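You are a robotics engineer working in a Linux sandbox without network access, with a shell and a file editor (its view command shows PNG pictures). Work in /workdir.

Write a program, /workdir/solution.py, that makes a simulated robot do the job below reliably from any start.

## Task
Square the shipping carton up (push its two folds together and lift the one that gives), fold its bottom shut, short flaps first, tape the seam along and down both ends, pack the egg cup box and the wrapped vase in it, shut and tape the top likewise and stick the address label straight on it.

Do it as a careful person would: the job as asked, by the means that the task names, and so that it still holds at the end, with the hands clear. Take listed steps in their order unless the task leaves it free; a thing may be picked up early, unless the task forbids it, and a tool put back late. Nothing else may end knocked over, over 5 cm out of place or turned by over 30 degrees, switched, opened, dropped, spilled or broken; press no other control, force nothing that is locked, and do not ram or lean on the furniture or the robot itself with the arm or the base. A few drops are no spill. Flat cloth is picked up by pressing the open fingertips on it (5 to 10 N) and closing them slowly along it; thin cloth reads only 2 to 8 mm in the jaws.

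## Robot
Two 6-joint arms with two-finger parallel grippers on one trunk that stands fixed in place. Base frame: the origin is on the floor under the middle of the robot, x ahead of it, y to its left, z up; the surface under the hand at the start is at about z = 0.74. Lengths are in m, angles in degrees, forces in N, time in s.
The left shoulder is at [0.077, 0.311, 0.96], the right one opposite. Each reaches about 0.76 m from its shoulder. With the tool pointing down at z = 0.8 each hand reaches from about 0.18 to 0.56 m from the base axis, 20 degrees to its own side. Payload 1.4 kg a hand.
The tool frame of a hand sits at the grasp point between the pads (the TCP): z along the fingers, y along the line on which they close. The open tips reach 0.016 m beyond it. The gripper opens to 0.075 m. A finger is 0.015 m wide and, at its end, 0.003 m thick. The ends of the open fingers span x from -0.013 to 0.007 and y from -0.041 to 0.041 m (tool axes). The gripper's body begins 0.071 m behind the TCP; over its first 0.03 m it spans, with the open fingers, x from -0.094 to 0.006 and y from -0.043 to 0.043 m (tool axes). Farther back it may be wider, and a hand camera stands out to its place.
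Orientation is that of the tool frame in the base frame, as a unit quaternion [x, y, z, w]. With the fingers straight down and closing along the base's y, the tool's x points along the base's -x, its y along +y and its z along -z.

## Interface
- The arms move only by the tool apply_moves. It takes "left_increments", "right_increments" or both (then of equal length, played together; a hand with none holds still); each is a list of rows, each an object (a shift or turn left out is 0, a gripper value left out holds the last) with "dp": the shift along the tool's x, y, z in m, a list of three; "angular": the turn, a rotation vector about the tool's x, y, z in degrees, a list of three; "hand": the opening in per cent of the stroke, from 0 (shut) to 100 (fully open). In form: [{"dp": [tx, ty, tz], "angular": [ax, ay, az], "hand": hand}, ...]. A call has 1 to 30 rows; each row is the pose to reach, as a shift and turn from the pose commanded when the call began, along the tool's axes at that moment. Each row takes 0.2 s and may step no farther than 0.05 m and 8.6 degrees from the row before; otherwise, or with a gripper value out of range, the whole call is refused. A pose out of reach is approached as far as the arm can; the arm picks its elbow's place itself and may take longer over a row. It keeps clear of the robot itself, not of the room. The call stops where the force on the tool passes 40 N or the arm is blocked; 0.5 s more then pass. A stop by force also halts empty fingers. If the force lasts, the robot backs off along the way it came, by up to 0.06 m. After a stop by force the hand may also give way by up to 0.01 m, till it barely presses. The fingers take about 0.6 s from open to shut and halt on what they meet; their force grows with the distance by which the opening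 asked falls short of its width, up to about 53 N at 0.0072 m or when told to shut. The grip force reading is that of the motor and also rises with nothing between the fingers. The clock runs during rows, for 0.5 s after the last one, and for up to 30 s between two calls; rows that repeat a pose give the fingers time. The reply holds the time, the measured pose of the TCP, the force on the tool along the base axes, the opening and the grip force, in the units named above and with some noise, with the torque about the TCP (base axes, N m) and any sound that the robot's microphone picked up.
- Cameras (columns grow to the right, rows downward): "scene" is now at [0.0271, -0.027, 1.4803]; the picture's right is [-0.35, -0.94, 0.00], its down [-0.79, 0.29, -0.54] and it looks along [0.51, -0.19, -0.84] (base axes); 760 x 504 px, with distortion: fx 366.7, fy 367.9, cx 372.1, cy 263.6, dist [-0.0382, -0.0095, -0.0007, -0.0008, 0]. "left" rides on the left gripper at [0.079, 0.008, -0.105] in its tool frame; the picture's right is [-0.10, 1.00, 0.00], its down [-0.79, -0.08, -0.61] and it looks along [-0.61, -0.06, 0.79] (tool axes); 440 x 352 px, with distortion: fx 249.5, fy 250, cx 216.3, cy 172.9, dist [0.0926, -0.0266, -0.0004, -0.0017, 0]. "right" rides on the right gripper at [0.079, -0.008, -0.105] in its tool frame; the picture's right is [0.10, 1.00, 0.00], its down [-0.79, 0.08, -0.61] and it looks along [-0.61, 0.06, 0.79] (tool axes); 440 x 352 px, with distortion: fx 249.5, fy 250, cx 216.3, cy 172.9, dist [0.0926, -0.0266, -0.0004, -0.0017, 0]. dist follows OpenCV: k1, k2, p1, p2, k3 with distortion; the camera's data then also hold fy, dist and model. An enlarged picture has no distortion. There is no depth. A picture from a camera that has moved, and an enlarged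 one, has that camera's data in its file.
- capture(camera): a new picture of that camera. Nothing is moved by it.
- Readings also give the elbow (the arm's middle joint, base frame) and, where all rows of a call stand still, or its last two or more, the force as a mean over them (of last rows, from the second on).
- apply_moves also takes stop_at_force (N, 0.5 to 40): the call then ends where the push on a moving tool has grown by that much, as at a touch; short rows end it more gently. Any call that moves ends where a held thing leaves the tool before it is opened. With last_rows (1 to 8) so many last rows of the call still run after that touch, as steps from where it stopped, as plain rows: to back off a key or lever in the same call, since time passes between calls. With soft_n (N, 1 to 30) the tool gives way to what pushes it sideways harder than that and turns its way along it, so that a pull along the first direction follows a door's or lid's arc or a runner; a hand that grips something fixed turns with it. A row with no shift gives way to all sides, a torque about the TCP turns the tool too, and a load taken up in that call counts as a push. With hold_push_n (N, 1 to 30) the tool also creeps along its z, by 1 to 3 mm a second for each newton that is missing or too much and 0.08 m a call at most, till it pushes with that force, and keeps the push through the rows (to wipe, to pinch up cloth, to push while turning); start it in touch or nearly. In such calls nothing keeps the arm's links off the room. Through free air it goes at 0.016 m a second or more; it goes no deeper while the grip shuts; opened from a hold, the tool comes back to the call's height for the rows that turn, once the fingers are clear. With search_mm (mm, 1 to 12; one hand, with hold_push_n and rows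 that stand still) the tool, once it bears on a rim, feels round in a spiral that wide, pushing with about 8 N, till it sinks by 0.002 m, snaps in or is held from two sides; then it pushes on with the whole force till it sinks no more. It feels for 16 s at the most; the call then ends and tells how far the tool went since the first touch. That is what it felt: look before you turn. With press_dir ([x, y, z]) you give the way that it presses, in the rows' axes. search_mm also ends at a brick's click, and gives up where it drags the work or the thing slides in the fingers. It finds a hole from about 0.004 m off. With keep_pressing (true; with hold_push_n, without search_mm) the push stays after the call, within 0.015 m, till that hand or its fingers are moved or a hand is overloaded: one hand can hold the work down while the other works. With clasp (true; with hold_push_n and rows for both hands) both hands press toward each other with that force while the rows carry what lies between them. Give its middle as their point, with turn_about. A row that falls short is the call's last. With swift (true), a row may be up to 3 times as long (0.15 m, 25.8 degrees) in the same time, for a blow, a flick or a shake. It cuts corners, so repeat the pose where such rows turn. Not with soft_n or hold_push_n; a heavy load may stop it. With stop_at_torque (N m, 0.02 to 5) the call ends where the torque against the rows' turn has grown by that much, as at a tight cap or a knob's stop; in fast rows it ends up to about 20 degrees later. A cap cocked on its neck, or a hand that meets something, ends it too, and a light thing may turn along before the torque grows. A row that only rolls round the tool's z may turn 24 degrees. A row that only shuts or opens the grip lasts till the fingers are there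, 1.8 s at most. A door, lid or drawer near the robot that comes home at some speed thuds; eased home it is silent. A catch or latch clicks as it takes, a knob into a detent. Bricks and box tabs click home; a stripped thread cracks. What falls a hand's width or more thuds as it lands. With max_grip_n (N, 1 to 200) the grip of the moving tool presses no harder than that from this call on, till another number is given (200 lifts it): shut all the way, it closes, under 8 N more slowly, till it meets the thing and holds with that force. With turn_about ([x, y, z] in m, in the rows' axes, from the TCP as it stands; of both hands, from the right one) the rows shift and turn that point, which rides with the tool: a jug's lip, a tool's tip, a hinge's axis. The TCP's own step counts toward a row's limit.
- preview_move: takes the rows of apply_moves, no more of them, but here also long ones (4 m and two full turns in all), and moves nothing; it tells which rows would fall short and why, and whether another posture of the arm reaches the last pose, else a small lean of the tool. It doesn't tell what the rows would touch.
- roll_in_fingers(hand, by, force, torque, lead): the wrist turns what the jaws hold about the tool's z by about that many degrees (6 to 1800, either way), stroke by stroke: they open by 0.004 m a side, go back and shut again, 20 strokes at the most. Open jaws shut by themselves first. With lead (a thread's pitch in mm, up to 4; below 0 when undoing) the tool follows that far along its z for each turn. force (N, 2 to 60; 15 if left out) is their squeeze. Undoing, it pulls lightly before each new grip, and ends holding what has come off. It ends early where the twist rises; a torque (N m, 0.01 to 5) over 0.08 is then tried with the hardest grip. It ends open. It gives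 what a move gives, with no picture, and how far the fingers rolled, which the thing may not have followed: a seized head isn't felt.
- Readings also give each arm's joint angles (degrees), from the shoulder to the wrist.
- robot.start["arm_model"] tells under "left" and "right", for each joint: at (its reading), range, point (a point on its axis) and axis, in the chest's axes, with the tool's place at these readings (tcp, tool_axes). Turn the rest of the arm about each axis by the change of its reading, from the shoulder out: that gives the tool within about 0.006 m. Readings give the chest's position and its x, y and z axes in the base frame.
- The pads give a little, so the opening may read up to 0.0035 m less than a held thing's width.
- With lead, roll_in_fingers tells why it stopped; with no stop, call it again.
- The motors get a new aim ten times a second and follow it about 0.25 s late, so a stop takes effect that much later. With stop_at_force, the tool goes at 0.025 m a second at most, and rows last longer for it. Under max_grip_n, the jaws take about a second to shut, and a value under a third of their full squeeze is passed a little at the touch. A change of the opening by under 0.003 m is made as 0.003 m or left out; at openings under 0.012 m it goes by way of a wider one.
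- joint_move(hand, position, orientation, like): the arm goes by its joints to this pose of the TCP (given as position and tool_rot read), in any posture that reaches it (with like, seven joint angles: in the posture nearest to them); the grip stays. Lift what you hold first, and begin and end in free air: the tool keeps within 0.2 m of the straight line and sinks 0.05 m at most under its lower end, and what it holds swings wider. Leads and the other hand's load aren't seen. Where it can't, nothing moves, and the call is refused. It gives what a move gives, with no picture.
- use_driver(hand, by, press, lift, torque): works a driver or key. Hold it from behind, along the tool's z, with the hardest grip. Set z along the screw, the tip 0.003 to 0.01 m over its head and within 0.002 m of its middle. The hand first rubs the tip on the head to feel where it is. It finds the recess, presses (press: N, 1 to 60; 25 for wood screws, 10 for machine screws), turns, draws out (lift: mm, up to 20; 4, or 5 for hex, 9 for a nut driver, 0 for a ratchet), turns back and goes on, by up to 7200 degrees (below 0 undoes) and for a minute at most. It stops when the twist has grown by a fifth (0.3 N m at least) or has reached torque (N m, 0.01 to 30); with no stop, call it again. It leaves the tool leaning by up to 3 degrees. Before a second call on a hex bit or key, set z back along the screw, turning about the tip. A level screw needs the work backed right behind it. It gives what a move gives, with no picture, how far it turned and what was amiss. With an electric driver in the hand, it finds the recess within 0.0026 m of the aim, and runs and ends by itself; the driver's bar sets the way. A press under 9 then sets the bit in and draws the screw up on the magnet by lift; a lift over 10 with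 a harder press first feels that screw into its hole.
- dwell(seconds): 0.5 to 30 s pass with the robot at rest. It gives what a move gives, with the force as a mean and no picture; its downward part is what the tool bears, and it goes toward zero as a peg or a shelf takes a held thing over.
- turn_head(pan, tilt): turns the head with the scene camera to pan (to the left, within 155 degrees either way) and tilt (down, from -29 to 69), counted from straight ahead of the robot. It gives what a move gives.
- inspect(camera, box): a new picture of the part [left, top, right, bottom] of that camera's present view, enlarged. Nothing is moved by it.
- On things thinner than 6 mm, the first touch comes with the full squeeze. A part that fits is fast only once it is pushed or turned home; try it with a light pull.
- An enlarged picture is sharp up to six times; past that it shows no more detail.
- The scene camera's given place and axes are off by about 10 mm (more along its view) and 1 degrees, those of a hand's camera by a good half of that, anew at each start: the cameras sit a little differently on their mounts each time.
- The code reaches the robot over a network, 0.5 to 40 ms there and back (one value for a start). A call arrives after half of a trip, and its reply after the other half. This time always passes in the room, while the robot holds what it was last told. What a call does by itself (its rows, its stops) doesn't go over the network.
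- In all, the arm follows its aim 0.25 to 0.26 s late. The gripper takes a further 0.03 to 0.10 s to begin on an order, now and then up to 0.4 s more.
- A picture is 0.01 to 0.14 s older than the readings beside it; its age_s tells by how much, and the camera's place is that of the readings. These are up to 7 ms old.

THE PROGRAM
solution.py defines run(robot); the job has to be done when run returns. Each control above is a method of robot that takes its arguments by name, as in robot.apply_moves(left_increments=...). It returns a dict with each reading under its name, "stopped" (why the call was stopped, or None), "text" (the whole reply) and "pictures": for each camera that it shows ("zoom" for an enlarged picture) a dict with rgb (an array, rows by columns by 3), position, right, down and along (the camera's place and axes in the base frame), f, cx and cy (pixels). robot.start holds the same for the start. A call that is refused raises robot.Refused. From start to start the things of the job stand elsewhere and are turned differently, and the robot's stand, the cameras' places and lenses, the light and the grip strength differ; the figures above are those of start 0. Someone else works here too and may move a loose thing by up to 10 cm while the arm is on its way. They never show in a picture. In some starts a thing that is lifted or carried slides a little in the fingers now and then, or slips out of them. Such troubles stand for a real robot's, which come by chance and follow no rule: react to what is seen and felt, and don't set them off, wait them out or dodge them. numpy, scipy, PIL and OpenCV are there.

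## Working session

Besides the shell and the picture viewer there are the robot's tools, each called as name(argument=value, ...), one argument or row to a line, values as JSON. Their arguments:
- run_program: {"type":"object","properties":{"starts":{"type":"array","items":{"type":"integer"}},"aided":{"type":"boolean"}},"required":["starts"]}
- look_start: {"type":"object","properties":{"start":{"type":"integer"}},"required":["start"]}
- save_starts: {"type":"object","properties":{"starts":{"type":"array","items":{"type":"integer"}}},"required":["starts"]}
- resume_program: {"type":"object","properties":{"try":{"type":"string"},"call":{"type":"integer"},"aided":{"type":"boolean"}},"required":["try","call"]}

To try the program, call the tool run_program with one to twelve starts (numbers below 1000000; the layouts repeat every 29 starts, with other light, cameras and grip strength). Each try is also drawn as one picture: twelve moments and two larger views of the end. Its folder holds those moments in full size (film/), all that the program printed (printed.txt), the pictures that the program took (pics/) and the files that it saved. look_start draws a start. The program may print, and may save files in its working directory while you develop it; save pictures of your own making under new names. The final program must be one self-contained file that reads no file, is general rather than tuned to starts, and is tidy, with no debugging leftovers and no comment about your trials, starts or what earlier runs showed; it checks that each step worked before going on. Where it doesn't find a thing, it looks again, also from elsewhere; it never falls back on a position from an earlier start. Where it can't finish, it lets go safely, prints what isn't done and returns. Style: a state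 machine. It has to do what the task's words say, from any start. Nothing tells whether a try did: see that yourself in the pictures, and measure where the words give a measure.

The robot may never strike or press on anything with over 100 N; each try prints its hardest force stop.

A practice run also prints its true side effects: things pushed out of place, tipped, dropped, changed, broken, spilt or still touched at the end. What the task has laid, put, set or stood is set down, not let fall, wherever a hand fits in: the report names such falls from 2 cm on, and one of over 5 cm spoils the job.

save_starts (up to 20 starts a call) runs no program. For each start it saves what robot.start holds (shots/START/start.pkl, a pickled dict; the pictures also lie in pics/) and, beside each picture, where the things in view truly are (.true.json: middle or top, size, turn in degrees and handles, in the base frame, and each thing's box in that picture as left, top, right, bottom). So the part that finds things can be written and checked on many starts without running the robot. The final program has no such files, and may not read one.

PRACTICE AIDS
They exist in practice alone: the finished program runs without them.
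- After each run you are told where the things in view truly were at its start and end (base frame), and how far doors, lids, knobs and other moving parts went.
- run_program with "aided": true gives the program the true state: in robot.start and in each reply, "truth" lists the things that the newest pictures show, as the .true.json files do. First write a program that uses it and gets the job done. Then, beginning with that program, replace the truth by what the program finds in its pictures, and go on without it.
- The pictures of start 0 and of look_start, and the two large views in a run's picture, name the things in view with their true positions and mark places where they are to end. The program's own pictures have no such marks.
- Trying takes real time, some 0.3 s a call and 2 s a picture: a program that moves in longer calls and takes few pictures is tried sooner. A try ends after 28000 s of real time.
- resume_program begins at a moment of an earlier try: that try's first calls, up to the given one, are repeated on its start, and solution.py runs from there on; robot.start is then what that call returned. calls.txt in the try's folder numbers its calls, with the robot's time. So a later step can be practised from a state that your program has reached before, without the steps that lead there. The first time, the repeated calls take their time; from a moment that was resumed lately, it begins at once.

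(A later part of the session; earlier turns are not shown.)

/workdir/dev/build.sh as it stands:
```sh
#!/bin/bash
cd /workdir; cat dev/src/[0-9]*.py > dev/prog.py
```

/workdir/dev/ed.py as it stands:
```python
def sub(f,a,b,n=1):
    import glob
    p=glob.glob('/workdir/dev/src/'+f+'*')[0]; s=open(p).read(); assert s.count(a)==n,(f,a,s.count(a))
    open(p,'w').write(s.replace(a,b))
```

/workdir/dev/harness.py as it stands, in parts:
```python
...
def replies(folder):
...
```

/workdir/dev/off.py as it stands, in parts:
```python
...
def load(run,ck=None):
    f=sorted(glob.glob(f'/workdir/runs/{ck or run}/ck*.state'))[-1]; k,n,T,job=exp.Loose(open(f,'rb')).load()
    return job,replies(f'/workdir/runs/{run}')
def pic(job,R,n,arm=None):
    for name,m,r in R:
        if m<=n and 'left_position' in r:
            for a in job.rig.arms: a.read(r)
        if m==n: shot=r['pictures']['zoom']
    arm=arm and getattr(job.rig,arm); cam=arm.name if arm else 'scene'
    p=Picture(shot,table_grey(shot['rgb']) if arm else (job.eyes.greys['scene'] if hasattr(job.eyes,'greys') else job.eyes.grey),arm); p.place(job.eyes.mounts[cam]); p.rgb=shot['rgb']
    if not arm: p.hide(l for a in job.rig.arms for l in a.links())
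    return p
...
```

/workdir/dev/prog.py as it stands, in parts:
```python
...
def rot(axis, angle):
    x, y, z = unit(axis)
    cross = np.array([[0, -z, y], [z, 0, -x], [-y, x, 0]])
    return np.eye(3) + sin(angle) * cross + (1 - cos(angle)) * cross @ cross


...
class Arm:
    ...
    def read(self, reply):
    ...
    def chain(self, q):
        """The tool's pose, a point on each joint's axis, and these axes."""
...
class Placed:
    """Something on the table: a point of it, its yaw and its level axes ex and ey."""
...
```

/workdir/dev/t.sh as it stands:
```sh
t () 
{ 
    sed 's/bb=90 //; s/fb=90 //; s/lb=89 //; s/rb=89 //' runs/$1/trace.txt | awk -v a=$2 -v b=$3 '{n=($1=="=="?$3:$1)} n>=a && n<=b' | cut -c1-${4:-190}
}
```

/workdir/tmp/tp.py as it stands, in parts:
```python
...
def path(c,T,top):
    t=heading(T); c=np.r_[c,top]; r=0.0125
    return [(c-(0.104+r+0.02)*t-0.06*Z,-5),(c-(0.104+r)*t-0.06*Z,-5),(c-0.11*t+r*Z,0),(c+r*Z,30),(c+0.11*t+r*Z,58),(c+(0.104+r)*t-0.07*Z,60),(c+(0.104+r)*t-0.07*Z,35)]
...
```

View /workdir/tmp/c.png

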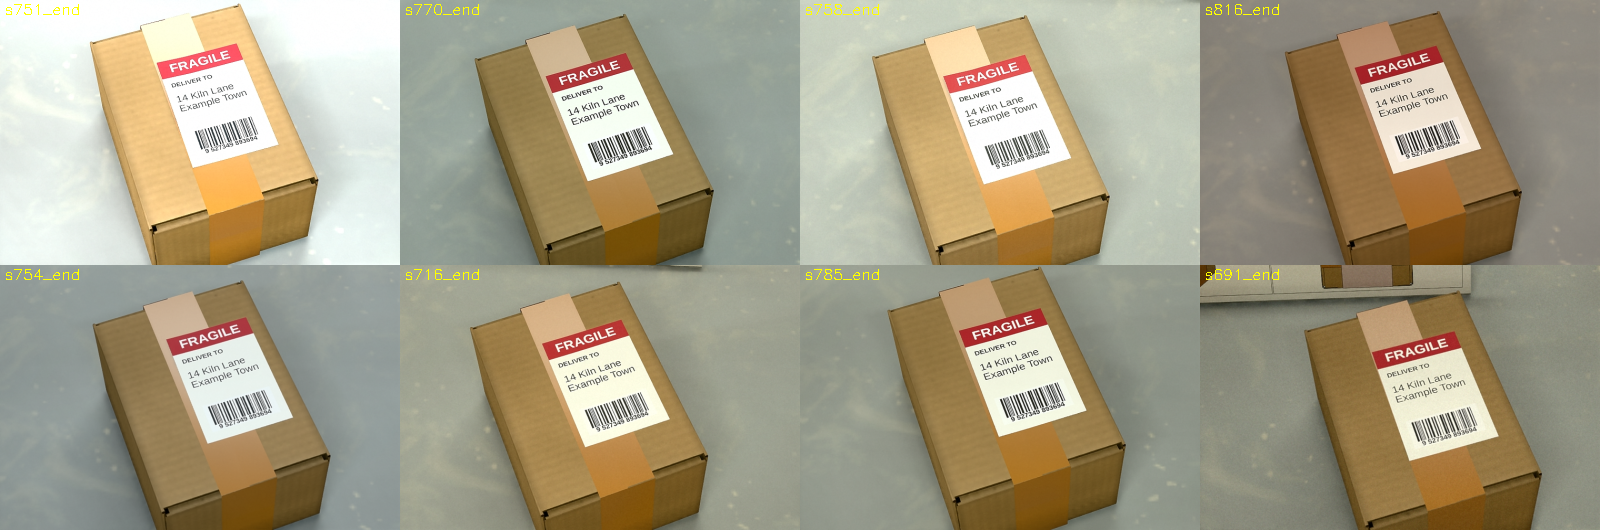

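```bash
cd /workdir; . dev/t.sh; t 133_start1160 484 499 230; echo; t 133_start1170 447 459 230; sed -n 25,32p runs/133_start1160/texts.txt | cut -c1-300; sed -n 1,64p dev/src/50_wares.py
```

```text
== PACK2 484
485 find_box ([0.439, 0.128], 13) skew 3 flaps [-1.0, -1.0, -1.0, -1.0] err [-1.0, -1.0] -0.8 lw=87 front [0.46, 0.06, 0.795] -166/90
486 lay_in:1421 | l [0.435,0.125,0.997] d[-4,-2,0] r1 F[-3,2,-3] w53.6
487 lay_in:1422 | l [0.438,0.131,0.998] d[0,3,1] r1 F[-2,2,-2] w53.6
488 lay_in:1422 | l [0.443,0.127,0.998] d[4,-1,1] r1 F[-2,0,-2] w53.6
489 lay_in:1422 | l [0.437,0.128,0.997] d[-2,1,0] r0 F[1,0,-1] w53.6
490 lay_in:1425 | l [0.439,0.135,0.92] d[2,0,-2] r0 F[0,0,-1] w53.6
491 lay_in:1425 | l [0.431,0.151,0.862] d[-2,-1,0] r0 F[-3,2,-2] w53.6
492 lay_in:1425 | l [0.434,0.156,0.834] d[2,0,2] r1 F[0,-1,-1] w53.6
493 lay_in:1425 | l [0.433,0.16,0.805] d[2,0,-2] r0 F[0,-2,0] w53.6
494 lay_in:1425 | l [0.434,0.16,0.793] d[2,0,11] r0 F[-2,1,1] w53.6
495 lay_in:1431 | l [0.435,0.156,0.792] d[3,0,10] r1 F[-3,1,0] w64.2
496 lay_in:1433 | l [0.43,0.157,0.828] d[-2,1,-4] r1 F[1,0,-1] w64.2
497 lay_in:1437 | l [0.44,0.129,0.97] d[2,0,-2] r1 F[3,0,1] w64.2
== FETCH2 499

== PACK2 447
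448 find_box ([0.437, 0.131], 15) skew 2 flaps [2.0, -1.0, -2.0, 1.0] err [-4.0, 3.0] 1.0 lw=87 front [0.462, 0.059, 0.795] -166/90
449 lay_in:1421 | l [0.437,0.131,0.998] d[0,0,1] r1 F[-2,2,-3] w53.4
450 lay_in:1425 | l [0.433,0.136,0.921] d[-2,-2,-1] r0 F[-1,0,0] w53.4
451 lay_in:1425 | l [0.428,0.155,0.861] d[-2,0,-1] r0 F[-3,0,-2] w53.4
452 lay_in:1425 | l [0.431,0.159,0.834] d[2,0,2] r1 F[0,0,-1] w53.4
453 lay_in:1425 | l [0.43,0.162,0.808] d[2,-1,1] r1 F[0,-1,0] w53.4
454 lay_in:1425 | l [0.43,0.162,0.791] d[1,0,9] r0 F[-2,1,1] w53.4
455 lay_in:1431 | l [0.432,0.159,0.791] d[3,1,9] r1 F[-4,2,0] w64.4
456 lay_in:1433 | l [0.427,0.162,0.826] d[-3,3,-6] r1 F[0,-1,-2] w64.4
457 lay_in:1437 | l [0.438,0.133,0.97] d[1,2,-2] r1 F[3,-1,1] w64.4
== FETCH2 459
297 heard: rip
316 heard: rip, rip
349 heard: snap
423 stopped in row 5 (left hand): the held thing left the tool; the commanded pose is now the measured one
494 the left forearm leant on something, up to 5 N
658 heard: snap, rip
# ------------------------------------------------------------------------- skills: calibrating

def calibrate(rig, eyes, flat):
    """Show the flat carton to each camera and the fingertips to the head; True if all agrees."""
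    sightings = Calibration(eyes, flat)
    sightings.add_carton(eyes.look(flat.centre, 0.65))
    for arm in rig.arms:
        for turn in (25, -35):
            yaw = yaw_of(flat.centre - arm.base) + turn * arm.side
            views = [Goal(at_height(flat.centre - back * heading(yaw), 0.99),
                          aim(yaw, atan2(0.35, back + 0.08) + 24), 0)
                     for back in (0.2, 0.26, 0.14, 0.32, 0.08, 0.38, 0.02)]
            rig.fly({arm: arm.first_in_reach(views)})
            picture = eyes.picture(arm)
            sightings.add_carton(picture)
            sightings.add_tip(picture, arm)
        rig.rest(arm)
    for spots in ([(0.45, 0.13, 0.97), (0.45, -0.11, 0.97)], [(0.36, 0.14, 0.86), (0.34, -0.07, 0.87)],
                  [(0.57, 0.14, 0.86), (0.56, -0.06, 0.87)], [(0.42, 0.48, 0.86), (0.52, -0.3, 0.95)]):
        rig.fly({arm: Goal(spot, aim(yaw_of(spot - arm.base) - 45 * arm.side, 20, 90 * arm.side), at=TIP)
                 for arm, spot in zip(rig.arms, spots)})
        for arm in rig.arms:
            sightings.add_tip(eyes.look(arm.at(TIP), 0.2), arm)
    agreed = sightings.solve()
    rig.wait(0.5)
    for arm in rig.arms:
        arm.stay()
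    rig.rest()
    return agreed


# ------------------------------------------------------------------------------ skills: the wares

class Grasp:
    """A grip across a ware: `along` from its middle, leaning back along it and tilted across it."""

    def __init__(self, ware, lean, tilt, along):
        self.ware, self.lean, self.tilt, self.along = ware, lean, tilt, along
        self.loose, self.firm = ware.size[1] + 0.014, abs(tilt) <= 20

    def goal(self, centre, yaw, up=0.0, width=None, tilt=None, down=0):
        """The hand's goal for the ware at this place; the lower fingertip keeps off the table."""
        tilt = self.tilt if tilt is None else tilt
        lowest = 0.005 + ((width or self.loose) / 2 + 0.003) * abs(sin(tilt)) + 0.007 * sin(self.lean)
        up += max(-0.008, lowest - self.ware.size[2] / 2)
        return Goal(centre + self.along * heading(yaw) + up * Z,
                    rot(heading(yaw), tilt) @ aim(yaw, 90 - self.lean), width, -down * Z, TIP)


def plan_grasp(arm, item):
    """The most upright grasp of the item that the arm reaches, and the yaw of the hand."""
    choices = itertools.product(range(0, 46, 5), range(-44, 45, 4), (0, -0.02, 0.02))
    for choice in sorted(choices, key=lambda choice: choice[0] + 3 * abs(choice[1]) + 700 * abs(choice[2])):
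        grasp = Grasp(item.ware, *choice)
        for yaw in sorted((item.yaw, item.yaw + 180), key=lambda yaw: abs(wrap(yaw))):
            goals = grasp.goal(item.centre, yaw), hover(grasp.goal(item.centre, yaw))
            if all(arm.room(goal.point, goal.axes, TIP) >= 4 for goal in goals):
                return grasp, yaw
    raise Trouble(f"the {item.ware.name} is out of reach")


def hover(goal, width=OPEN):
    return Goal(goal.point + goal.axes @ (0.02, 0, -0.11), goal.axes, width, at=TIP)
```

```bash
cd /workdir; for s in 1017 1160 1166 1167 1169 1170 1172 1173; do echo $s; grep -B1 -h "lay_in:1431" runs/133_start$s/trace.txt | grep -v "^--" | grep 1425 | cut -c1-120; done; sed -n 1,202p dev/src/20_arm.py | grep -n "def links" -A16; . dev/t.sh;  t 133_start1160 468 484 200; python3 - <<'E'
import sys; sys.path.insert(0,'dev')
from off import *
R=replies('/workdir/runs/133_start1160')
for name,m,r in R:
    if m in(463,464,493,494,495): print(m,name,r.get('left_joint angles'),r.get('left_elbow'),r.get('left_position'))
E
```

```text
1017
453 lay_in:1425 | l [0.438,0.105,0.782] d[0,0,1] r0 F[0,0,1] w45.8
482 lay_in:1425 | l [0.43,0.167,0.791] d[2,-1,9] r1 F[0,1,2] w53.4
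1160
463 lay_in:1425 | l [0.447,0.101,0.784] d[2,0,3] r0 F[0,0,1] w46.0
494 lay_in:1425 | l [0.434,0.16,0.793] d[2,0,11] r0 F[-2,1,1] w53.6
1166
418 lay_in:1425 | l [0.441,0.107,0.781] d[1,0,0] r0 F[1,0,-2] w45.9
447 lay_in:1425 | l [0.426,0.166,0.792] d[3,-1,10] r1 F[-1,1,3] w53.4
1167
509 lay_in:1425 | l [0.445,0.102,0.781] d[1,0,0] r0 F[-1,0,1] w45.9
537 lay_in:1425 | l [0.427,0.159,0.792] d[1,0,10] r0 F[-2,2,3] w53.3
1169
454 lay_in:1425 | l [0.45,0.105,0.784] d[0,0,3] r0 F[0,1,2] w46.0
484 lay_in:1425 | l [0.431,0.166,0.793] d[1,0,11] r0 F[-1,0,3] w53.2
1170
427 lay_in:1425 | l [0.445,0.102,0.783] d[0,-2,2] r0 F[-1,1,0] w46.0
454 lay_in:1425 | l [0.43,0.162,0.791] d[1,0,9] r0 F[-2,1,1] w53.4
1172
444 lay_in:1425 | l [0.44,0.106,0.783] d[0,-1,2] r0 F[-1,1,2] w45.8
497 lay_in:1425 | l [0.431,0.165,0.792] d[1,0,10] r0 F[-1,0,3] w53.2
1173
389 lay_in:1425 | l [0.443,0.106,0.781] d[0,0,0] r0 F[0,0,-1] w45.8
420 lay_in:1425 | l [0.429,0.165,0.793] d[1,-1,11] r1 F[0,-1,4] w53.3
186:    def links(self):
187-        """The light-coloured links as (end, end, radius)."""
188-        _, (_, shoulder, elbow, wrist, hand, _), _ = self.chain(self.joints)
189-        return [(shoulder, elbow, 0.07), (elbow, wrist, 0.075), (wrist, hand, 0.05)]
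190-
191-
192-class Goal:
193-    """Where a point of the tool goes, the tool's axes and opening there, and its push.
194-
195-    Whatever is None stays as it is.
196-    """
197-
198-    def __init__(self, point=None, axes=None, width=None, push=(0, 0, 0), at=TCP):
199-        self.point, self.axes, self.width, self.at = point, axes, width, np.asarray(at, float)
200-        self.push = None if push is None else np.asarray(push, float)
201-
202-
== FETCH2 468
469 fetch:2507 | l [0.327,0.36,1.002] d[-3,0,2] r2 F[1,1,1] w57.0
470 find_box ([0.439, 0.128], 13) skew 3 flaps [-1.0, -1.0, -1.0, -1.0] err [-1.0, -1.0] -0.7 lw=87 front [0.46, 0.06, 0.795] -166/90
473 take_hold:1343 | l [0.292,0.567,0.861] d[-3,-1,-4] r0 F[-1,-1,-1] w74.9
474 take_hold:1344 | l [0.292,0.566,0.88] d[-2,-1,-1] r1 F[-1,-1,-2] w74.9
475 take_hold:1344 | l [0.295,0.567,0.882] d[1,-1,1] r0 F[-1,0,0] w74.9
476 item_under ([0.312, 0.58], 39) egg cup box err [-1.0, 2.0] -1.1
477 take_hold:1357 | l [0.315,0.581,0.803] d[3,1,3] r0 F[-1,-1,0] w74.9
478 take_hold:1358 | l [0.313,0.58,0.815] d[2,0,-1] r0 F[1,0,0] w74.9
479 take_hold:1359 | l [0.31,0.579,0.757] d[-1,-1,2] r0 F[0,-1,1] w74.9
480 take_hold:1362 | l [0.31,0.579,0.755] d[-1,-1,0] r1 F[0,0,0] w68.0
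481 take_hold:1364 | l [0.31,0.579,0.771] d[-1,-1,0] r1 F[0,0,2] w53.6
482 lift:1372 | l [0.294,0.564,0.865] d[-2,-3,0] r1 F[0,0,-3] w53.6
== PACK2 484
463 apply_moves [20.4, 51.9, 0.0, 76.9, 48.0, 81.5, 35.9] [0.2739, 0.22, 1.1228] [0.4489, 0.1016, 0.7795]
464 apply_moves [20.2, 51.9, 0.0, 77.8, 46.9, 81.5, 35.2] [0.2741, 0.222, 1.123] [0.4494, 0.1043, 0.7765]
493 apply_moves [20.7, 54.0, 0.0, 67.6, 67.4, 99.6, 35.7] [0.279, 0.2171, 1.1148] [0.4351, 0.1604, 0.8039]
494 apply_moves [20.8, 55.1, 0.0, 68.6, 65.2, 99.9, 35.8] [0.2808, 0.2161, 1.1108] [0.4357, 0.1604, 0.7913]
495 apply_moves [21.1, 55.6, 0.0, 67.8, 65.5, 99.7, 36.2] [0.2819, 0.2141, 1.1089] [0.4369, 0.157, 0.7906]
```

```bash
cd /workdir; python3 - <<'E'
import sys; sys.path.insert(0,'dev')
from off import *
np.set_printoptions(precision=3,suppress=True)
job,R=load('133_start1160')
for name,m,r in R:
    if m in(463,494):
        a=job.rig.left; a.read(r); c=a.chain(a.joints); print(m); print(np.array(c[1])); print(np.array(c[2]))
        b=Placed(0.438,0.127,14); print((np.array(c[1])-b.point)@rot(Z,14))
E
grep -l "leant" runs/*/texts.txt | tr '\n' ' '; cat dev/cfg.json; sed -n 1,200p dev/exp.py | grep -n "snap" 
```

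```text
463
[[0.054 0.305 0.967]
 [0.073 0.298 0.967]
 [0.269 0.225 1.129]
 [0.482 0.146 1.019]
 [0.487 0.144 0.946]
 [0.487 0.144 0.946]]
[[ 0.     0.     1.   ]
 [ 0.348  0.938  0.   ]
 [ 0.348  0.938  0.   ]
 [ 0.348  0.938  0.   ]
 [ 0.934 -0.347  0.083]
 [ 0.015 -0.195 -0.981]]
[[-0.33   0.266  0.227]
 [-0.313  0.254  0.227]
 [-0.141  0.136  0.389]
 [ 0.047  0.008  0.279]
 [ 0.052  0.005  0.206]
 [ 0.052  0.005  0.206]]
494
[[0.054 0.305 0.967]
 [0.073 0.298 0.967]
 [0.276 0.221 1.117]
 [0.497 0.137 1.028]
 [0.488 0.14  0.955]
 [0.488 0.14  0.955]]
[[ 0.     0.     1.   ]
 [ 0.354  0.935  0.   ]
 [ 0.354  0.935  0.   ]
 [ 0.354  0.935  0.   ]
 [ 0.927 -0.351 -0.128]
 [-0.068  0.178 -0.982]]
[[-0.33   0.266  0.227]
 [-0.313  0.254  0.227]
 [-0.134  0.13   0.377]
 [ 0.06  -0.004  0.288]
 [ 0.052  0.001  0.215]
 [ 0.052  0.001  0.215]]
runs/110_start0/texts.txt runs/117_start4/texts.txt runs/119_start8/texts.txt runs/128_start23/texts.txt runs/133_start1017/texts.txt runs/133_start1160/texts.txt runs/133_start1166/texts.txt runs/133_start1169/texts.txt runs/133_start1172/texts.txt {"snap":{},"visits":5,"film":1,"away":1}
1:"dev driver: checkpoints, trace, snapshots"
37:    def snap(name,P=None,size=0.6):
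52:            if f.name in CFG['snap']:
53:                c=CFG['snap'][f.name]; a=[a for a in rig.arms if any(a in leg for leg in legs)][-1]
54:                snap(f'{f.name[:8]}{f.lineno}',a.position if c[0]=='hand' else np.array(c[0]),c[1]); s+=' :: '+short(T)+''.join(f" {n[:5]} {np.round(T[n]['centre'],3).tolist()} {T[n]['yaw']:.0f}/{T[n]['tilt']}" for n in c[2:] if n in T)
94:        if CFG.get('film'): snap(name,None,0.7)
98:            snap('end',job.box.at(up=0.08),0.35)
```

```bash
cd /workdir; . dev/t.sh; t 133_start1167 159 190 250; grep -n "def stand_up" -A52 dev/src/55_square.py; sed -n 40,140p dev/src/30_rig.py
```

```text
== SQUARE 159
160 find_tube ([0.422, 0.134], -88) angle 92 err [-0.0, -2.0] 0.3 lw=92 front [0.426, 0.036, 0.742] -88/0
== STAND_UP 162
163 find_tube ([0.422, 0.134], -88) angle 92 err [-0.0, -2.0] 0.2 lw=92 front [0.426, 0.036, 0.742] -88/0
164 stand_up:1595 | r [0.262,-0.05,0.944] d[-2,-3,-3] r1 F[2,2,0] w45.4
165 stand_up:1597 | r [0.276,-0.024,0.886] d[-1,-8,-16] r4 F[1,0,0] w45.4
166 stand_up:1598 | r [0.279,-0.011,0.912] d[2,4,10] r3 F[1,0,1] w45.4
167 stand_up:1598 | r [0.278,-0.013,0.908] d[0,3,6] r2 F[0,-1,0] w45.4
168 stand_up:1598 | r [0.277,-0.015,0.901] d[-1,0,-1] r0 F[0,0,-2] w45.4
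169 stand_up:1599 | r [0.32,0.02,0.886] d[-2,4,-3] r1 F[-1,-1,1] w45.4
170 stand_up:1600 | r [0.321,0.016,0.889] d[-1,0,0] r0 F[0,0,0] w45.4
171 stand_up:1601 | r [0.324,0.02,0.904] d[2,4,16] r4 F[1,1,2] w3.0
172 stand_up:1604 | r [0.476,-0.019,0.963] d[5,-1,-4] r1 F[-3,-1,-2] w3.0
173 stand_up:1607 | r [0.469,-0.016,0.985] d[-2,2,20] r3 F[1,-1,4] w3.0
175 stand_up:1608 | r [0.469,-0.018,0.981] d[-2,0,16] r3 F[0,0,0] w37.9
176 recover:2273 | l [0.33,0.361,1.003] d[0,0,0] r0 F[1,0,0] w0.0 | r [0.469,-0.018,0.981] d[0,-1,0] r0 F[1,0,0] w37.9
177 recover:2278 | r [0.469,-0.018,0.981] d[0,-1,0] r0 F[-1,0,-1] w53.0
178 recover:2278 | l [0.319,0.363,1.04] d[0,0,1] r1 F[0,0,-1] w0.0
179 recover:2278 | r [0.471,-0.031,1.015] d[2,1,1] r1 F[-3,0,-1] w53.0
180 recover:2278 | l [0.33,0.361,0.998] d[0,1,-2] r0 F[0,0,1] w0.0 | r [0.327,-0.359,1.0] d[-3,1,0] r1 F[1,0,1] w53.0
== STAND_UP 182
184 find_box ([0.407, 0.003], -90) skew -0 flaps [1.0, -2.0, 7.0, -5.0] err [-0.0, -3.0] -0.6 lw=88 front [0.336, 0.006, 0.864] -89/90
== FOLD_SHORT 186
187 find_box ([0.407, 0.003], -89) skew -1 flaps [1.0, -2.0, 7.0, -5.0] err [-0.0, -3.0] -0.3 lw=88 front [0.336, 0.006, 0.864] -89/90
188 fold_short_flaps:1637 | l [0.405,0.159,1.001] d[3,2,-3] r1 F[-2,0,0] w0.0 | r [0.41,-0.154,0.999] d[-3,-3,-5] r2 F[-1,0,-1] w0.0
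189 fold_short_flaps:1638 | l [0.396,0.129,0.957] d[-6,2,-7] r2 F[0,1,1] w0.0 | r [0.405,-0.124,0.959] d[-8,-3,-5] r2 F[0,-1,0] w0.0
190 fold_short_flaps:1639 | l [0.401,0.137,0.975] d[3,0,-2] r0 F[0,1,-1] w0.0 | r [0.41,-0.132,0.975] d[1,-1,-1] r1 F[-2,0,-1] w0.0
144:def stand_up(rig, tube, to):
145-    """Pinch the upper bottom flap and tip the tube onto its top flaps, to stand as `to` does."""
146-    arm = rig.right
147-    start = tube.at(LONG / 2 + SHORT * cos(tube.angle) + 0.018, -0.105)
148-    end = to.at(0.018, SHORT / 2 + 0.001)
149-
150-    def tipped(angle, bend, up=0.0):
151-        turn = wrap(to.yaw - tube.yaw) * angle / 90
152-        point = start + (end - start) * angle / 90 + (0.269 * sin(32.1 + angle) + up) * Z
153-        return Goal(point, rot(-heading(tube.yaw + turn), angle + bend) @ aim(tube.yaw + turn + 135, 0, -90))
154-
155-    pinch = tipped(0, 22, 0.006)
156-    rig.fly({arm: Goal(pinch.point - 0.06 * tube.ey + 0.06 * tube.ex + 0.058 * Z,
157-                       rot(-tube.ex, 12) @ pinch.axes, 0.045)})
158-    rig.go(arm, pinch.point - 0.045 * tube.ey + 0.03 * tube.ex + 0.013 * Z, rot(-tube.ex, 8) @ pinch.axes)
159-    rig.settle(arm)
160-    rig.move({arm: pinch}, speed=0.06)
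161-    rig.settle(arm)
162-    rig.jaws(arm, 0, force=25)
163-    check_pinched(arm)
164-    arm.carry(0.6)
165-    rig.move(*[{arm: tipped(angle, max(12, 22 - angle / 3))} for angle in (10, 20, 30, 45, 60, 75, 90)],
166-             speed=0.08, turn=25)
167-    arm.carry()
168-    rig.move({arm: tipped(90, 0, -0.003)}, speed=0.04)
169-    rig.jaws(arm, 0.038)
170-    rig.go(arm, arm.aimed() - 0.07 * arm.wanted[1][:, 2])
171-    rig.rest(arm)
172-
173-
174-def check_pinched(arm):
175-    if not 0.0008 < arm.width < 0.012:
176-        raise Trouble(f"the {arm.name} fingers missed the flap")
177-
178-
        rows = {arm: [] for arm in arms}
        plan = {arm: (arm.wanted, arm.wrench) for arm in arms}
        for leg in legs:
            paths = {arm: Path(arm, *plan[arm], leg.get(arm, Goal(push=None)), by_joints)
                     for arm in arms}
            count = max(path.rows_needed(speed, turn) for path in paths.values())
            for arm, path in paths.items():
                rows[arm] += [path.row(i / count) for i in range(1, count + 1)]
                plan[arm] = path.end, path.wrenches[1]
        commands = {arm: self._lead(arm, rows[arm]) for arm in arms}
        for arm in arms:
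            arm.wanted, arm.wrench = plan[arm]
        self._send(self._spread(commands), options)
        for arm in arms:
            if norm(arm.lag()) > self.ASTRAY:
                raise Trouble(f"the {arm.name} hand is held off its way")

    @staticmethod
    def _lead(arm, rows):
        """The joint angles to send so that the soft joints come to those wanted."""
        last = arm.joints_for(*arm.wanted) if arm.leaves_from is None else arm.leaves_from
        arm.leaves_from, commands = None, []
        for q, wrench, width in rows:
            arm.drag, last = np.clip(arm.drag + (q - last) / 0.4, -1, 1), q
            led = q + arm.deflection(q, wrench) + arm.FRICTION * arm.drag + arm.bias
            commands.append((np.clip(led - arm.offsets, arm.low + 1, arm.high - 1), width))
        return commands

    def _spread(self, commands):
        """The commands with more rows put in where a step is too long."""
        last = {arm: arm.sent for arm in commands}
        spread = {arm: [] for arm in commands}
        for row in zip(*commands.values()):
            parts = 1
            for arm, (q, _) in zip(commands, row):
                start, end = arm.pose_at(last[arm]), arm.pose_at(q)
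                parts = max(parts, int(np.ceil(max(norm(end[0] - start[0]) / self.ROW_SHIFT,
                                                   angle_between(start[1], end[1]) / self.ROW_TURN))))
            for arm, (q, width) in zip(commands, row):
                spread[arm] += [(part, width) for part in np.linspace(last[arm], q, parts + 1)[1:]]
                last[arm] = q
        return spread

    def _send(self, commands, options):
        """Send the commands, so many rows a call.

        Empty fingers that were astride something also count as having lost it; they go on.
        """
        while any(commands.values()):
            increments = {f"{arm.name}_increments": arm.increments(rows[:self.ROWS])
                          for arm, rows in commands.items()}
            for arm, rows in commands.items():
                arm.joints_before, arm.short_move = arm.joints, len(rows) <= 6
                arm.sent = rows[:self.ROWS][-1][0]
            reply = self.call("apply_moves", **increments, **options)
            stopped = reply["stopped"]
            if not stopped:
                for arm, rows in commands.items():
                    self._check_reached(arm, len(rows[:self.ROWS]), reply["text"])
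                commands = {arm: rows[self.ROWS:] for arm, rows in commands.items()}
                continue
            for arm in self.arms:
                arm.sent, arm.adrift = arm.reading[1], True
            lost = re.search(r"row (\d+).*held thing left", stopped)
            if not lost or any(arm.weight for arm in commands):
                for arm in self.arms:
                    arm.stay()
                raise Trouble(f"the move was stopped: {stopped}")
            commands = self._spread({arm: rows[int(lost[1]) - 1:] for arm, rows in commands.items()})

    def _check_reached(self, arm, last_row, text):
        short = re.search(rf"{arm.name} hand out of reach[^:]*:([^(]*)(.*)", text)
        if short and (str(last_row) in re.findall(r"\d+", short[1]) or "other arm" in short[2]):
            arm.sent, arm.adrift = arm.reading[1], True
            self.anchor(arm)
            raise Trouble(f"the {arm.name} arm is in the robot's own way")

    def go(self, arm, *goal, speed=0.15, turn=35, **more):
        """Move one arm in a straight line."""
        self.move({arm: Goal(*goal, **more)}, speed=speed, turn=turn)

    def fly(self, *legs):
        """Move briskly through free air, by the joints."""
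        self.move(*legs, speed=0.22, turn=40, by_joints=True)

    def jaws(self, arm, width, force=200):
        self.move({arm: Goal(width=width, push=None)}, max_grip_n=force)

    def settle(self, *arms, within=0.003):
        """Take up what the arms are still off their goals."""
        for _ in range(3):
            off = [arm for arm in arms
                   if norm(arm.lag()) > within or angle_between(arm.wanted[1], arm.axes) > 1.5]
            if not off:
                return
            for arm in off:
                arm.learn()
            self.move({arm: Goal(push=None) for arm in off})

    def track(self, *legs, tries=1, within=0.005, bearing=False, **pace):
        """Play the legs one call each, learning from each call what the joints trail."""
```

```bash
cd /workdir; . dev/t.sh; t 133_start1172 458 476 170; echo; t 133_start1166 514 536 240; sed -n 60,130p dev/src/60_flaps.py
```

```text
458 take_hold:1359 | l [0.308,0.581,0.757] d[2,2,2] r1 F[0,0,1] w74.9
459 take_hold:1362 | l [0.309,0.582,0.756] d[2,3,1] r1 F[0,1,0] w67.8
460 take_hold:1363 | l [0.307,0.58,0.772] d[1,1,1] r0 F[-1,0,0] w67.8
461 take_hold:1364 | l [0.304,0.577,0.77] d[-2,-2,-1] r1 F[-1,0,1] w0.0
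462 recover:2273 | l [0.305,0.577,0.771] d[0,0,0] r0 F[0,0,1] w0.0 | r [0.326,-0.36,1.001] d[0,0,0] r0 F[0,0,0] w0.0
463 recover:2278 | l [0.304,0.577,0.808] d[0,0,-3] r0 F[0,1,0] w0.0
464 recover:2278 | r [0.316,-0.361,1.038] d[1,1,1] r1 F[0,0,-1] w0.0
465 recover:2278 | l [0.304,0.577,0.898] d[0,-1,-2] r0 F[0,1,-1] w0.0
466 recover:2278 | l [0.326,0.358,1.002] d[-4,-2,2] r1 F[0,1,2] w0.0 | r [0.33,-0.359,0.998] d[0,1,-2] r1 F[0,0,0] w0.0
== FETCH2 468
469 fetch:2507 | l [0.328,0.359,1.002] d[-2,-1,2] r1 F[1,1,2] w0.0
470 find_box ([0.435, 0.133], 9) skew 3 flaps [4.0, -0.0, 2.0, -2.0] err [-1.0, -0.0] -1.3 lw=87 front [0.452, 0.063, 0.795] -169/90
473 seek:1325 | l [0.207,0.559,0.995] d[-3,-1,-5] r1 F[0,-1,-1] w0.0
475 find_item ([0.394, 0.545], 41) egg cup box err [6.0, 9.0] -0.5
476 take_hold:1343 | l [0.378,0.526,0.86] d[-1,-6,-5] r1 F[-2,-1,1] w74.9

514 fold_long_flaps:1686 | l [0.471,0.058,0.899] d[0,1,0] r0 F[4,3,0] w0.0 | r [0.412,-0.067,0.897] d[-1,2,-2] r0 F[-2,-4,1] w0.0
515 fold_long_flaps:1686 | l [0.468,0.051,0.898] d[2,6,0] r1 F[4,6,1] w0.0 | r [0.417,-0.065,0.892] d[-1,-7,-6] r1 F[-5,-8,2] w0.0
516 fold_long_flaps:1686 | l [0.468,0.05,0.897] d[2,5,-1] r1 F[3,8,2] w0.0 | r [0.417,-0.064,0.893] d[-1,-6,-5] r2 F[-4,-8,1] w0.0
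517 fold_long_flaps:1686 | l [0.465,0.04,0.893] d[4,6,0] r2 F[3,9,6] w0.0 | r [0.421,-0.055,0.89] d[-3,-8,-3] r2 F[-8,-11,6] w0.0
518 fold_long_flaps:1686 | l [0.464,0.039,0.892] d[3,5,-1] r2 F[3,10,4] w0.0 | r [0.421,-0.054,0.889] d[-2,-7,-4] r2 F[-7,-10,7] w0.0
519 fold_long_flaps:1686 | l [0.463,0.029,0.885] d[7,3,1] r2 F[4,7,4] w0.0 | r [0.43,-0.042,0.881] d[3,-3,-3] r1 F[-4,-8,5] w0.0
520 fold_long_flaps:1686 | l [0.462,0.027,0.882] d[5,1,-2] r2 F[4,7,4] w0.0 | r [0.43,-0.041,0.881] d[3,-2,-3] r1 F[0,-7,2] w0.0
521 fold_long_flaps:1686 | l [0.459,0.022,0.876] d[5,3,2] r1 F[5,6,6] w0.0 | r [0.432,-0.037,0.876] d[2,-5,2] r1 F[-1,-9,6] w0.0
522 fold_long_flaps:1686 | l [0.449,0.015,0.872] d[-5,-5,-2] r1 F[4,4,5] w0.0 | r [0.431,-0.035,0.874] d[1,-2,0] r0 F[-1,-9,5] w0.0
523 fold_long_flaps:1686 | l [0.425,0.0,0.869] d[-28,-17,5] r7 F[1,2,9] w0.0 | r [0.429,-0.025,0.875] d[-2,5,11] r1 F[-7,-11,13] w0.0
524 fold_long_flaps:1686 | l [0.435,0.008,0.868] d[-18,-10,4] r5 F[-3,4,11] w0.0 | r [0.437,-0.02,0.875] d[6,10,11] r4 F[-4,-6,10] w0.0
525 fold_long_flaps:1686 | l [0.438,0.01,0.866] d[-15,-7,11] r5 F[-8,5,19] w0.0 | r [0.438,-0.021,0.874] d[7,9,19] r4 F[-7,-7,15] w0.0
526 fold_long_flaps:1686 | l [0.444,0.011,0.865] d[-9,-7,10] r4 F[-10,7,22] w0.0 | r [0.443,-0.021,0.873] d[12,9,18] r5 F[-6,-7,17] w0.0
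527 fold_long_flaps:1688 | l [0.444,0.01,0.864] d[-9,-7,11] r4 F[-10,9,25] w0.0 | r [0.443,-0.022,0.871] d[12,8,18] r5 F[-7,-7,20] w0.0
529 fold_long_flaps:1692 | l [0.492,0.101,0.943] d[1,1,0] r1 F[-2,0,-1] w0.0 | r [0.395,-0.114,0.947] d[2,-1,4] r1 F[1,1,0] w0.0
530 fold_long_flaps:1693 | l [0.331,0.358,1.005] d[1,-2,5] r1 F[1,-1,0] w0.0 | r [0.328,-0.36,1.003] d[-2,0,3] r1 F[0,0,-1] w0.0
531 find_box ([0.46, 0.018], -27) skew 0 flaps [88.0, 88.0, 32.0, 86.0] err [-2.0, -1.0] 0.1 bt=30 ft=31 lt=84 lw=89 rt=84 front [0.429, -0.045, 0.795] 153/90
== FOLD_LONG2 533
534 find_box ([0.461, 0.018], -27) skew 0 flaps [83.0, 88.0, 32.0, 89.0] err [-1.0, -1.0] 0.1 bt=30 ft=31 lt=84 lw=89 rt=84 front [0.429, -0.045, 0.795] 153/90
535 swing:1708 | l [0.514,0.13,0.899] d[-5,0,-1] r1 F[-4,0,0] w0.0 | r [0.402,-0.096,0.896] d[0,-1,-4] r1 F[0,0,1] w0.0
536 swing:1709 | l [0.502,0.107,0.802] d[-6,0,2] r1 F[-1,0,0] w0.0 | r [0.407,-0.077,0.79] d[-7,-4,-10] r3 F[0,-1,0] w0.0
        angle = max(0, atan2(inward, up))
        return {arm: Goal(box.at(0, arm.side * (0.075 + 0.002 * cos(angle) - inward), box.high + 0.003 + up),
                          aim(box.yaw - 48 * arm.side, 35), 0,
                          -force * (arm.side * cos(angle) * box.ey + sin(angle) * Z), TIP) for arm in rig.arms}

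    rig.fly(tips(-0.04, 0.1))
    rig.move(tips(-0.025, 0.046))
    rig.settle(*rig.arms)
    rig.track(tips(-0.01, 0.046), tips(0, 0.046), speed=0.04)
    rig.track(tips(0.008, 0.046, 3), tips(0.02, 0.045, 5), tips(0.032, 0.04, 5.5), tips(0.041, 0.031, 5.5),
              tips(0.047, 0.021, 5.5), tips(0.049, 0.011, 5.5), tips(0.049, 0.002, 6), tries=2, speed=0.04)
    rig.move(tips(0.049, 0, 8))
    rig.wait(hold)
    short = max(arm.at(TIP)[2] for arm in rig.arms) - TABLE - box.high
    rig.relax()
    rig.move(tips(0.046, 0.012, 2), tips(0.04, 0.03), tips(0.02, 0.06), tips(-0.04, 0.09), speed=0.08)
    rig.rest()
    return short


def swing(rig, box, to, force):
    """Take the shut carton between two fingertips and slide it round till it stands as `to` does.

    The hands are rolled, so that their cameras pass over the label feeder.
    """
    def tips(part, off=0.0, press=0.0, up=0.0):
        place = box.toward(to, part)
        return {arm: Goal(place.at(0, arm.side * (0.0765 + off), box.high - 0.05 + up),
                          aim(place.yaw - 58 * arm.side, 45, -70 * arm.side), 0, -arm.side * press * place.ey, TIP)
                for arm in rig.arms}

    rig.fly(tips(0, 0.05, 0, 0.1))
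    rig.move(tips(0, 0.025))
    rig.settle(*rig.arms)
    rig.move(tips(0), tips(0, 0, force), speed=0.04)
    rig.track(*[tips(part, 0, force) for part in (0.25, 0.5, 0.75, 1, 1)], speed=0.06, turn=20, bearing=True)
    rig.move(tips(1), tips(1, 0.025), speed=0.05)
    rig.relax()
    rig.move(tips(1, 0.05, 0, 0.1))
    rig.rest()


def turn_over(rig, box):
    """Lift the carton between two fingertips on its long walls and roll it onto its taped bottom."""
    def tip(arm, pitch, high, angle, off=0.0, force=0.0, lean=12):
        way = cos(pitch) * box.ex - sin(pitch) * Z
        return Goal(box.at(0, arm.side * (0.0745 + off), high),
                    frame(sin(lean) * way - arm.side * cos(lean) * box.ey,
                          x=cos(325 - angle) * box.ex + sin(325 - angle) * Z),
                    0, force * (0.047 * Z - arm.side * box.ey), TIP)

    def room(arm, pitch):
        goals = tip(arm, pitch, before, 0, 0.02), tip(arm, pitch, 0.155, 30), tip(arm, pitch, after, 180, 0.02)
        return min(arm.room(goal.point, goal.axes, TIP) for goal in goals) - abs(pitch - 50) / 20

    def tips(*pose, **more):
        return {arm: tip(arm, pitch, *pose, **more) for arm, pitch in pitches.items()}

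    before, after, force = 0.106, 0.075, 9.5
    pitches = {arm: max(range(20, 81, 5), key=lambda pitch: room(arm, pitch)) for arm in rig.arms}
    rig.fly(tips(0.2, 0, 0.05, lean=30))
    rig.move(tips(before + 0.02, 0, 0.025, lean=20), tips(before, 0, 0.015))
    rig.settle(*rig.arms)
    rig.move(tips(before, 0), tips(before, 0, 0, force), speed=0.04)
    rig.move(*[tips(high, angle, 0, force) for high, angle in (
        (0.13, 0), (0.155, 30), (0.155, 90), (0.15, 150), (0.125, 180), (after + 0.015, 180))], speed=0.06, turn=25)
    rig.move(tips(after - 0.002, 180, 0, force), tips(after, 180), tips(after, 180, 0.02), speed=0.04)
    rig.relax()
    rig.move(tips(after + 0.04, 175, 0.03, lean=20), tips(0.2, 120, 0.05, lean=30))
    rig.rest()
```

```bash
cd /workdir; python3 - <<'E'
import sys; sys.path.insert(0,'dev')
from ed import sub
sub('50','''    The hand comes upright on the way down: only so does it fit between the short flaps.
    """''','''    The hand comes upright on the way down: only so does it fit between the short flaps.  By the
    left wall it stops a little higher, to keep the wrist off their edges.
    """''')
sub('50','for up in (0.14, 0.08, 0.05, 0.025, 0):','for up in (0.14, 0.08, 0.05, 0.025, 0.008 * (side > 0)):')
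E
sh dev/build.sh
```

```text
(no output)
```

run_program(
  starts=[1174,1175,1176,1177,1178,1180,1181,1184,1185,1186,1187,1188],
  aided=true,
)

```text
start 1174: the program ran to its end; ended at 1165 s after 844 calls; force stops 0; side effects: none; picture: runs/134_start1174/film.png
truly, at the start (base frame, m): egg cup box middle [0.427, 0.344, 0.763], turned -148.0 degrees; shipping carton inside top [0.408, 0.143, 0.813], turned -129.0 degrees; wrapped vase middle [0.58, 0.31, 0.762], turned -15.0 degrees; address label middle [0.432, -0.286, 0.815], turned -58.0 degrees; shipping carton right wall middle [0.337, -0.019, 0.744], turned to 2.0 degrees (shut 90.0, open 0.0); shipping carton back wall middle [0.356, 0.005, 0.751], turned to 178.0 degrees (shut 90.0, open 0.0); shipping carton right bottom flap middle [0.271, 0.035, 0.744], turned to -0.0 degrees (shut 90.0, open 0.0); shipping carton back bottom flap middle [0.287, 0.061, 0.751], turned to 0.0 degrees (shut 90.0, open 0.0); shipping carton right top flap middle [0.403, -0.073, 0.744], turned to -0.0 degrees (shut 90.0, open 0.0); shipping carton back top flap middle [0.425, -0.052, 0.751], turned to 0.0 degrees (shut 90.0, open 0.0); shipping carton left bottom flap middle [0.398, 0.19, 0.748], turned to 0.0 degrees (shut 90.0, open 0.0); shipping carton front bottom flap middle [0.376, 0.169, 0.742], turned to 0.0 degrees (shut 90.0, open 0.0); label feeder middle [0.455, -0.273, 0.777], turned -58.0 degrees; shipping carton left wall middle [0.464, 0.136, 0.748], turned to 2.0 degrees (shut 90.0, open 0.0); shipping carton front top flap middle [0.513, 0.057, 0.742], turned to 0.0 degrees (shut 90.0, open 0.0); shipping carton left top flap middle [0.529, 0.082, 0.748], turned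 to 0.0 degrees (shut 90.0, open 0.0)
truly, at the end (base frame, m): shipping carton middle [0.479, -0.049, 0.795], turned -162.0 degrees; egg cup box middle [0.451, 0.047, 0.77], turned -162.0 degrees; shipping carton inside top [0.457, 0.019, 0.748], turned -162.0 degrees; wrapped vase middle [0.469, -0.019, 0.769], turned 18.0 degrees; address label middle [0.464, 0.002, 0.85], turned -72.0 degrees; label feeder middle [0.455, -0.273, 0.777], turned -58.0 degrees; shipping carton back wall middle [0.434, 0.087, 0.795], turned to 90.3 degrees (shut 90.0, open 0.0); shipping carton back top flap middle [0.445, 0.053, 0.848], turned to 90.1 degrees (shut 90.0, open 0.0); shipping carton right top flap middle [0.394, -0.001, 0.844], turned to 89.9 degrees (shut 90.0, open 0.0); shipping carton front top flap middle [0.468, -0.015, 0.848], turned to 90.2 degrees (shut 90.0, open 0.0); shipping carton right wall middle [0.36, -0.012, 0.795], turned to 89.7 degrees (shut 90.0, open 0.0); shipping carton left top flap middle [0.519, 0.039, 0.844], turned to 89.9 degrees (shut 90.0, open 0.0); shipping carton back bottom flap middle [0.445, 0.053, 0.742], turned to 90.0 degrees (shut 90.0, open 0.0); shipping carton left wall middle [0.553, 0.051, 0.795], turned to 89.7 degrees (shut 90.0, open 0.0); shipping carton right bottom flap middle [0.394, -0.001, 0.745], turned to 89.7 degrees (shut 90.0, open 0.0)
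truly, parts that move: shipping carton right wall turns from 90 (shut) to 0 (open) degrees: 2 at the start, 2 to 135 on the way, 89.7 at the end; shipping carton back wall turns from 90 (shut) to 0 (open) degrees: 178 at the start, 45 to 178 on the way, 90.3 at the end; shipping carton right bottom flap turns from 90 (shut) to 0 (open) degrees: -0 at the start, -0 to 150.2 on the way, 89.7 at the end; shipping carton back bottom flap turns from 90 (shut) to 0 (open) degrees: 0 at the start, -14.6 to 90.4 on the way, 90 at the end; shipping carton right top flap turns from 90 (shut) to 0 (open) degrees: -0 at the start, -1.6 to 137.1 on the way, 89.9 at the end; shipping carton back top flap turns from 90 (shut) to 0 (open) degrees: 0 at the start, -1.3 to 90.4 on the way, 90.1 at the end; shipping carton left bottom flap turns from 90 (shut) to 0 (open) degrees: 0 at the start, 0 to 149.6 on the way, 89.7 at the end; shipping carton front bottom flap turns from 90 (shut) to 0 (open) degrees: 0 at the start, -2.1 to 90.4 on the way, 90 at the end
Trouble while trying to move the wares out of the way: the egg cup box is not where it was laid.
  ~ 426 heard: snap
  ~ 702 heard: snap, rip
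  ~ 708 heard: snap
 SURVEY@0 CLEAR@39 CLEAR@68 CLEAR@93 DRAW_IN@120 OPEN_UP@148 SQUARE@169 SQUARE@196 STAND_UP@199 FOLD_SHORT@216 FOLD_LONG@240 REACH_GUN@281 REACH_GUN@295 REACH_GUN@311 REACH_GUN@327 REACH_GUN@342 TAKE_GUN@348 SET_GUN@364 TAPE_UP@380 TAPE_ALONG@389 TAPE_OVER@405 TAPE_DOWN@413 CUT_TAPE@422 CHECK_TAPE@428 LAY_GUN@438 TURN_OVER@453 TURN_OVER@483 FETCH2@487 PACK2@503 FETCH2@517 PACK2@533 FETCH2@545 FOLD_SHORT2@551 FOLD_LONG2@585 REACH_GUN2@625 TAKE_GUN2@631 SET_GUN2@648 TAPE_UP2@664 TAPE_ALONG2@674 TAPE_OVER2@689 TAPE_DOWN2@696 CUT_TAPE2@704 CHECK_TAPE2@710 LAY_GUN2@720 TAKE_LABEL2@735 STICK_LABEL2@771 RUB_LABEL2@792 TIDY2@807 TIDY2@821 TIDY2@836 -> DONE 841 2326s bb=90 bt=90 fb=90 ft=90 lb=89 lt=89 lw=89 rb=89 rt=89 front [0.479, -0.049, 0.795] -162/90
label [-2. 19. 55.] 0 []

start 1175: the program ran to its end; ended at 1017 s after 789 calls; force stops 0; side effects: none; picture: runs/134_start1175/film.png
truly, at the start (base frame, m): shipping carton middle [0.42, -0.001, 0.742], turned -103.0 degrees; egg cup box middle [0.478, 0.162, 0.763], turned -175.0 degrees; shipping carton inside top [0.374, 0.01, 0.813], turned -103.0 degrees; wrapped vase middle [0.602, 0.184, 0.762], turned 80.0 degrees; address label middle [0.362, -0.315, 0.815], turned -98.0 degrees; shipping carton back wall middle [0.388, -0.137, 0.751], turned to 178.0 degrees (shut 90.0, open 0.0); shipping carton back bottom flap middle [0.302, -0.117, 0.751], turned to 0.0 degrees (shut 90.0, open 0.0); label feeder middle [0.388, -0.319, 0.777], turned -98.0 degrees; shipping carton back top flap middle [0.475, -0.157, 0.751], turned to 0.0 degrees (shut 90.0, open 0.0); shipping carton front bottom flap middle [0.334, 0.02, 0.742], turned to 0.0 degrees (shut 90.0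, open 0.0); shipping carton left wall middle [0.427, 0.029, 0.748], turned to 2.0 degrees (shut 90.0, open 0.0); shipping carton front top flap middle [0.507, -0.021, 0.742], turned to 0.0 degrees (shut 90.0, open 0.0); shipping carton left bottom flap middle [0.344, 0.048, 0.748], turned to 0.0 degrees (shut 90.0, open 0.0); shipping carton left top flap middle [0.51, 0.009, 0.748], turned to 0.0 degrees (shut 90.0, open 0.0); red tape gun middle [0.562, -0.418, 0.769], turned 102.0 degrees
truly, at the end (base frame, m): shipping carton middle [0.477, -0.048, 0.795], turned -161.0 degrees; egg cup box middle [0.451, 0.048, 0.77], turned -161.0 degrees; shipping carton inside top [0.454, 0.02, 0.748], turned -161.0 degrees; address label middle [0.458, 0.004, 0.85], turned -71.0 degrees; label feeder middle [0.388, -0.319, 0.777], turned -98.0 degrees; red tape gun middle [0.557, -0.418, 0.769], turned 100.0 degrees; shipping carton back wall middle [0.429, 0.088, 0.795], turned to 90.4 degrees (shut 90.0, open 0.0); shipping carton back top flap middle [0.441, 0.054, 0.848], turned to 90.1 degrees (shut 90.0, open 0.0); shipping carton right top flap middle [0.391, -0.002, 0.844], turned to 89.9 degrees (shut 90.0, open 0.0); shipping carton left top flap middle [0.516, 0.041, 0.844], turned to 89.9 degrees (shut 90.0, open 0.0); shipping carton front top flap middle [0.465, -0.014, 0.848], turned to 90.3 degrees (shut 90.0, open 0.0); shipping carton right wall middle [0.357, -0.013, 0.795], turned to 89.6 degrees (shut 90.0, open 0.0); shipping carton left wall middle [0.549, 0.053, 0.795], turned to 89.6 degrees (shut 90.0, open 0.0); shipping carton right bottom flap middle [0.391, -0.002, 0.745], turned to 89.7 degrees (shut 90.0, open 0.0); shipping carton left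 bottom flap middle [0.516, 0.041, 0.745], turned to 89.7 degrees (shut 90.0, open 0.0)
truly, parts that move: shipping carton back wall turns from 90 (shut) to 0 (open) degrees: 178 at the start, 45 to 178 on the way, 90.4 at the end; shipping carton back bottom flap turns from 90 (shut) to 0 (open) degrees: 0 at the start, -15 to 90.4 on the way, 90 at the end; shipping carton back top flap turns from 90 (shut) to 0 (open) degrees: 0 at the start, -0.8 to 90.3 on the way, 90.1 at the end; shipping carton front bottom flap turns from 90 (shut) to 0 (open) degrees: 0 at the start, -0.7 to 90.4 on the way, 90 at the end; shipping carton left wall turns from 90 (shut) to 0 (open) degrees: 2 at the start, 2 to 135 on the way, 89.6 at the end; shipping carton front top flap turns from 90 (shut) to 0 (open) degrees: 0 at the start, -0.1 to 90.3 on the way, 90.3 at the end; shipping carton left bottom flap turns from 90 (shut) to 0 (open) degrees: 0 at the start, 0 to 150.2 on the way, 89.7 at the end; shipping carton left top flap turns from 90 (shut) to 0 (open) degrees: 0 at the start, -1.3 to 134.9 on the way, 89.9 at the end
Trouble while trying to tape up the far end: the move was stopped: stopped in row 1 (right hand): the arm was blocked; the commanded pose is now the measured one.
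  ~ 336 heard: snap
Trouble while trying to check the taped seam: the move was stopped: stopped in row 9 (right hand): the arm was blocked; the commanded pose is now the measured one.
Trouble while trying to check the taped seam: the standing carton is not to be seen.
  ~ 631 heard: snap, rip
  ~ 637 heard: snap
Trouble while trying to check the taped seam: the move was stopped: stopped in row 8 (right hand): the arm was blocked; the commanded pose is now the measured one.
Trouble while trying to check the taped seam: the standing carton is not to be seen.
Trouble while trying to check the taped seam: the standing carton is not to be seen.
 SURVEY@0 CLEAR@39 CLEAR@61 DRAW_IN@85 OPEN_UP@104 SQUARE@126 SQUARE@153 STAND_UP@156 FOLD_SHORT@173 FOLD_LONG@211 REACH_GUN@245 TAKE_GUN@251 SET_GUN@269 TAPE_UP@282 TAPE_UP@293 TAPE_ALONG@298 TAPE_OVER@315 TAPE_DOWN@323 CUT_TAPE@332 CHECK_TAPE@338 CHECK_TAPE@349 CHECK_TAPE@364 LAY_GUN@368 TURN_OVER@383 TURN_OVER@413 FETCH2@417 PACK2@432 FETCH2@445 PACK2@462 FETCH2@475 FOLD_SHORT2@481 FOLD_LONG2@516 REACH_GUN2@555 TAKE_GUN2@561 SET_GUN2@576 TAPE_UP2@593 TAPE_ALONG2@603 TAPE_OVER2@619 TAPE_DOWN2@626 CUT_TAPE2@633 CHECK_TAPE2@639 CHECK_TAPE2@649 CHECK_TAPE2@665 CHECK_TAPE2@690 LAY_GUN2@694 TAKE_LABEL2@709 STICK_LABEL2@745 RUB_LABEL2@766 TIDY2@781 -> DONE 786 2145s bb=90 bt=90 fb=90 ft=90 lb=89 lt=89 lw=89 rb=89 rt=89 front [0.477, -0.048, 0.795] -161/90
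label [ 0. 17. 55.] 0 []

start 1176: the program ran to its end; ended at 1033 s after 758 calls; force stops 0; side effects: none; picture: runs/134_start1176/film.png
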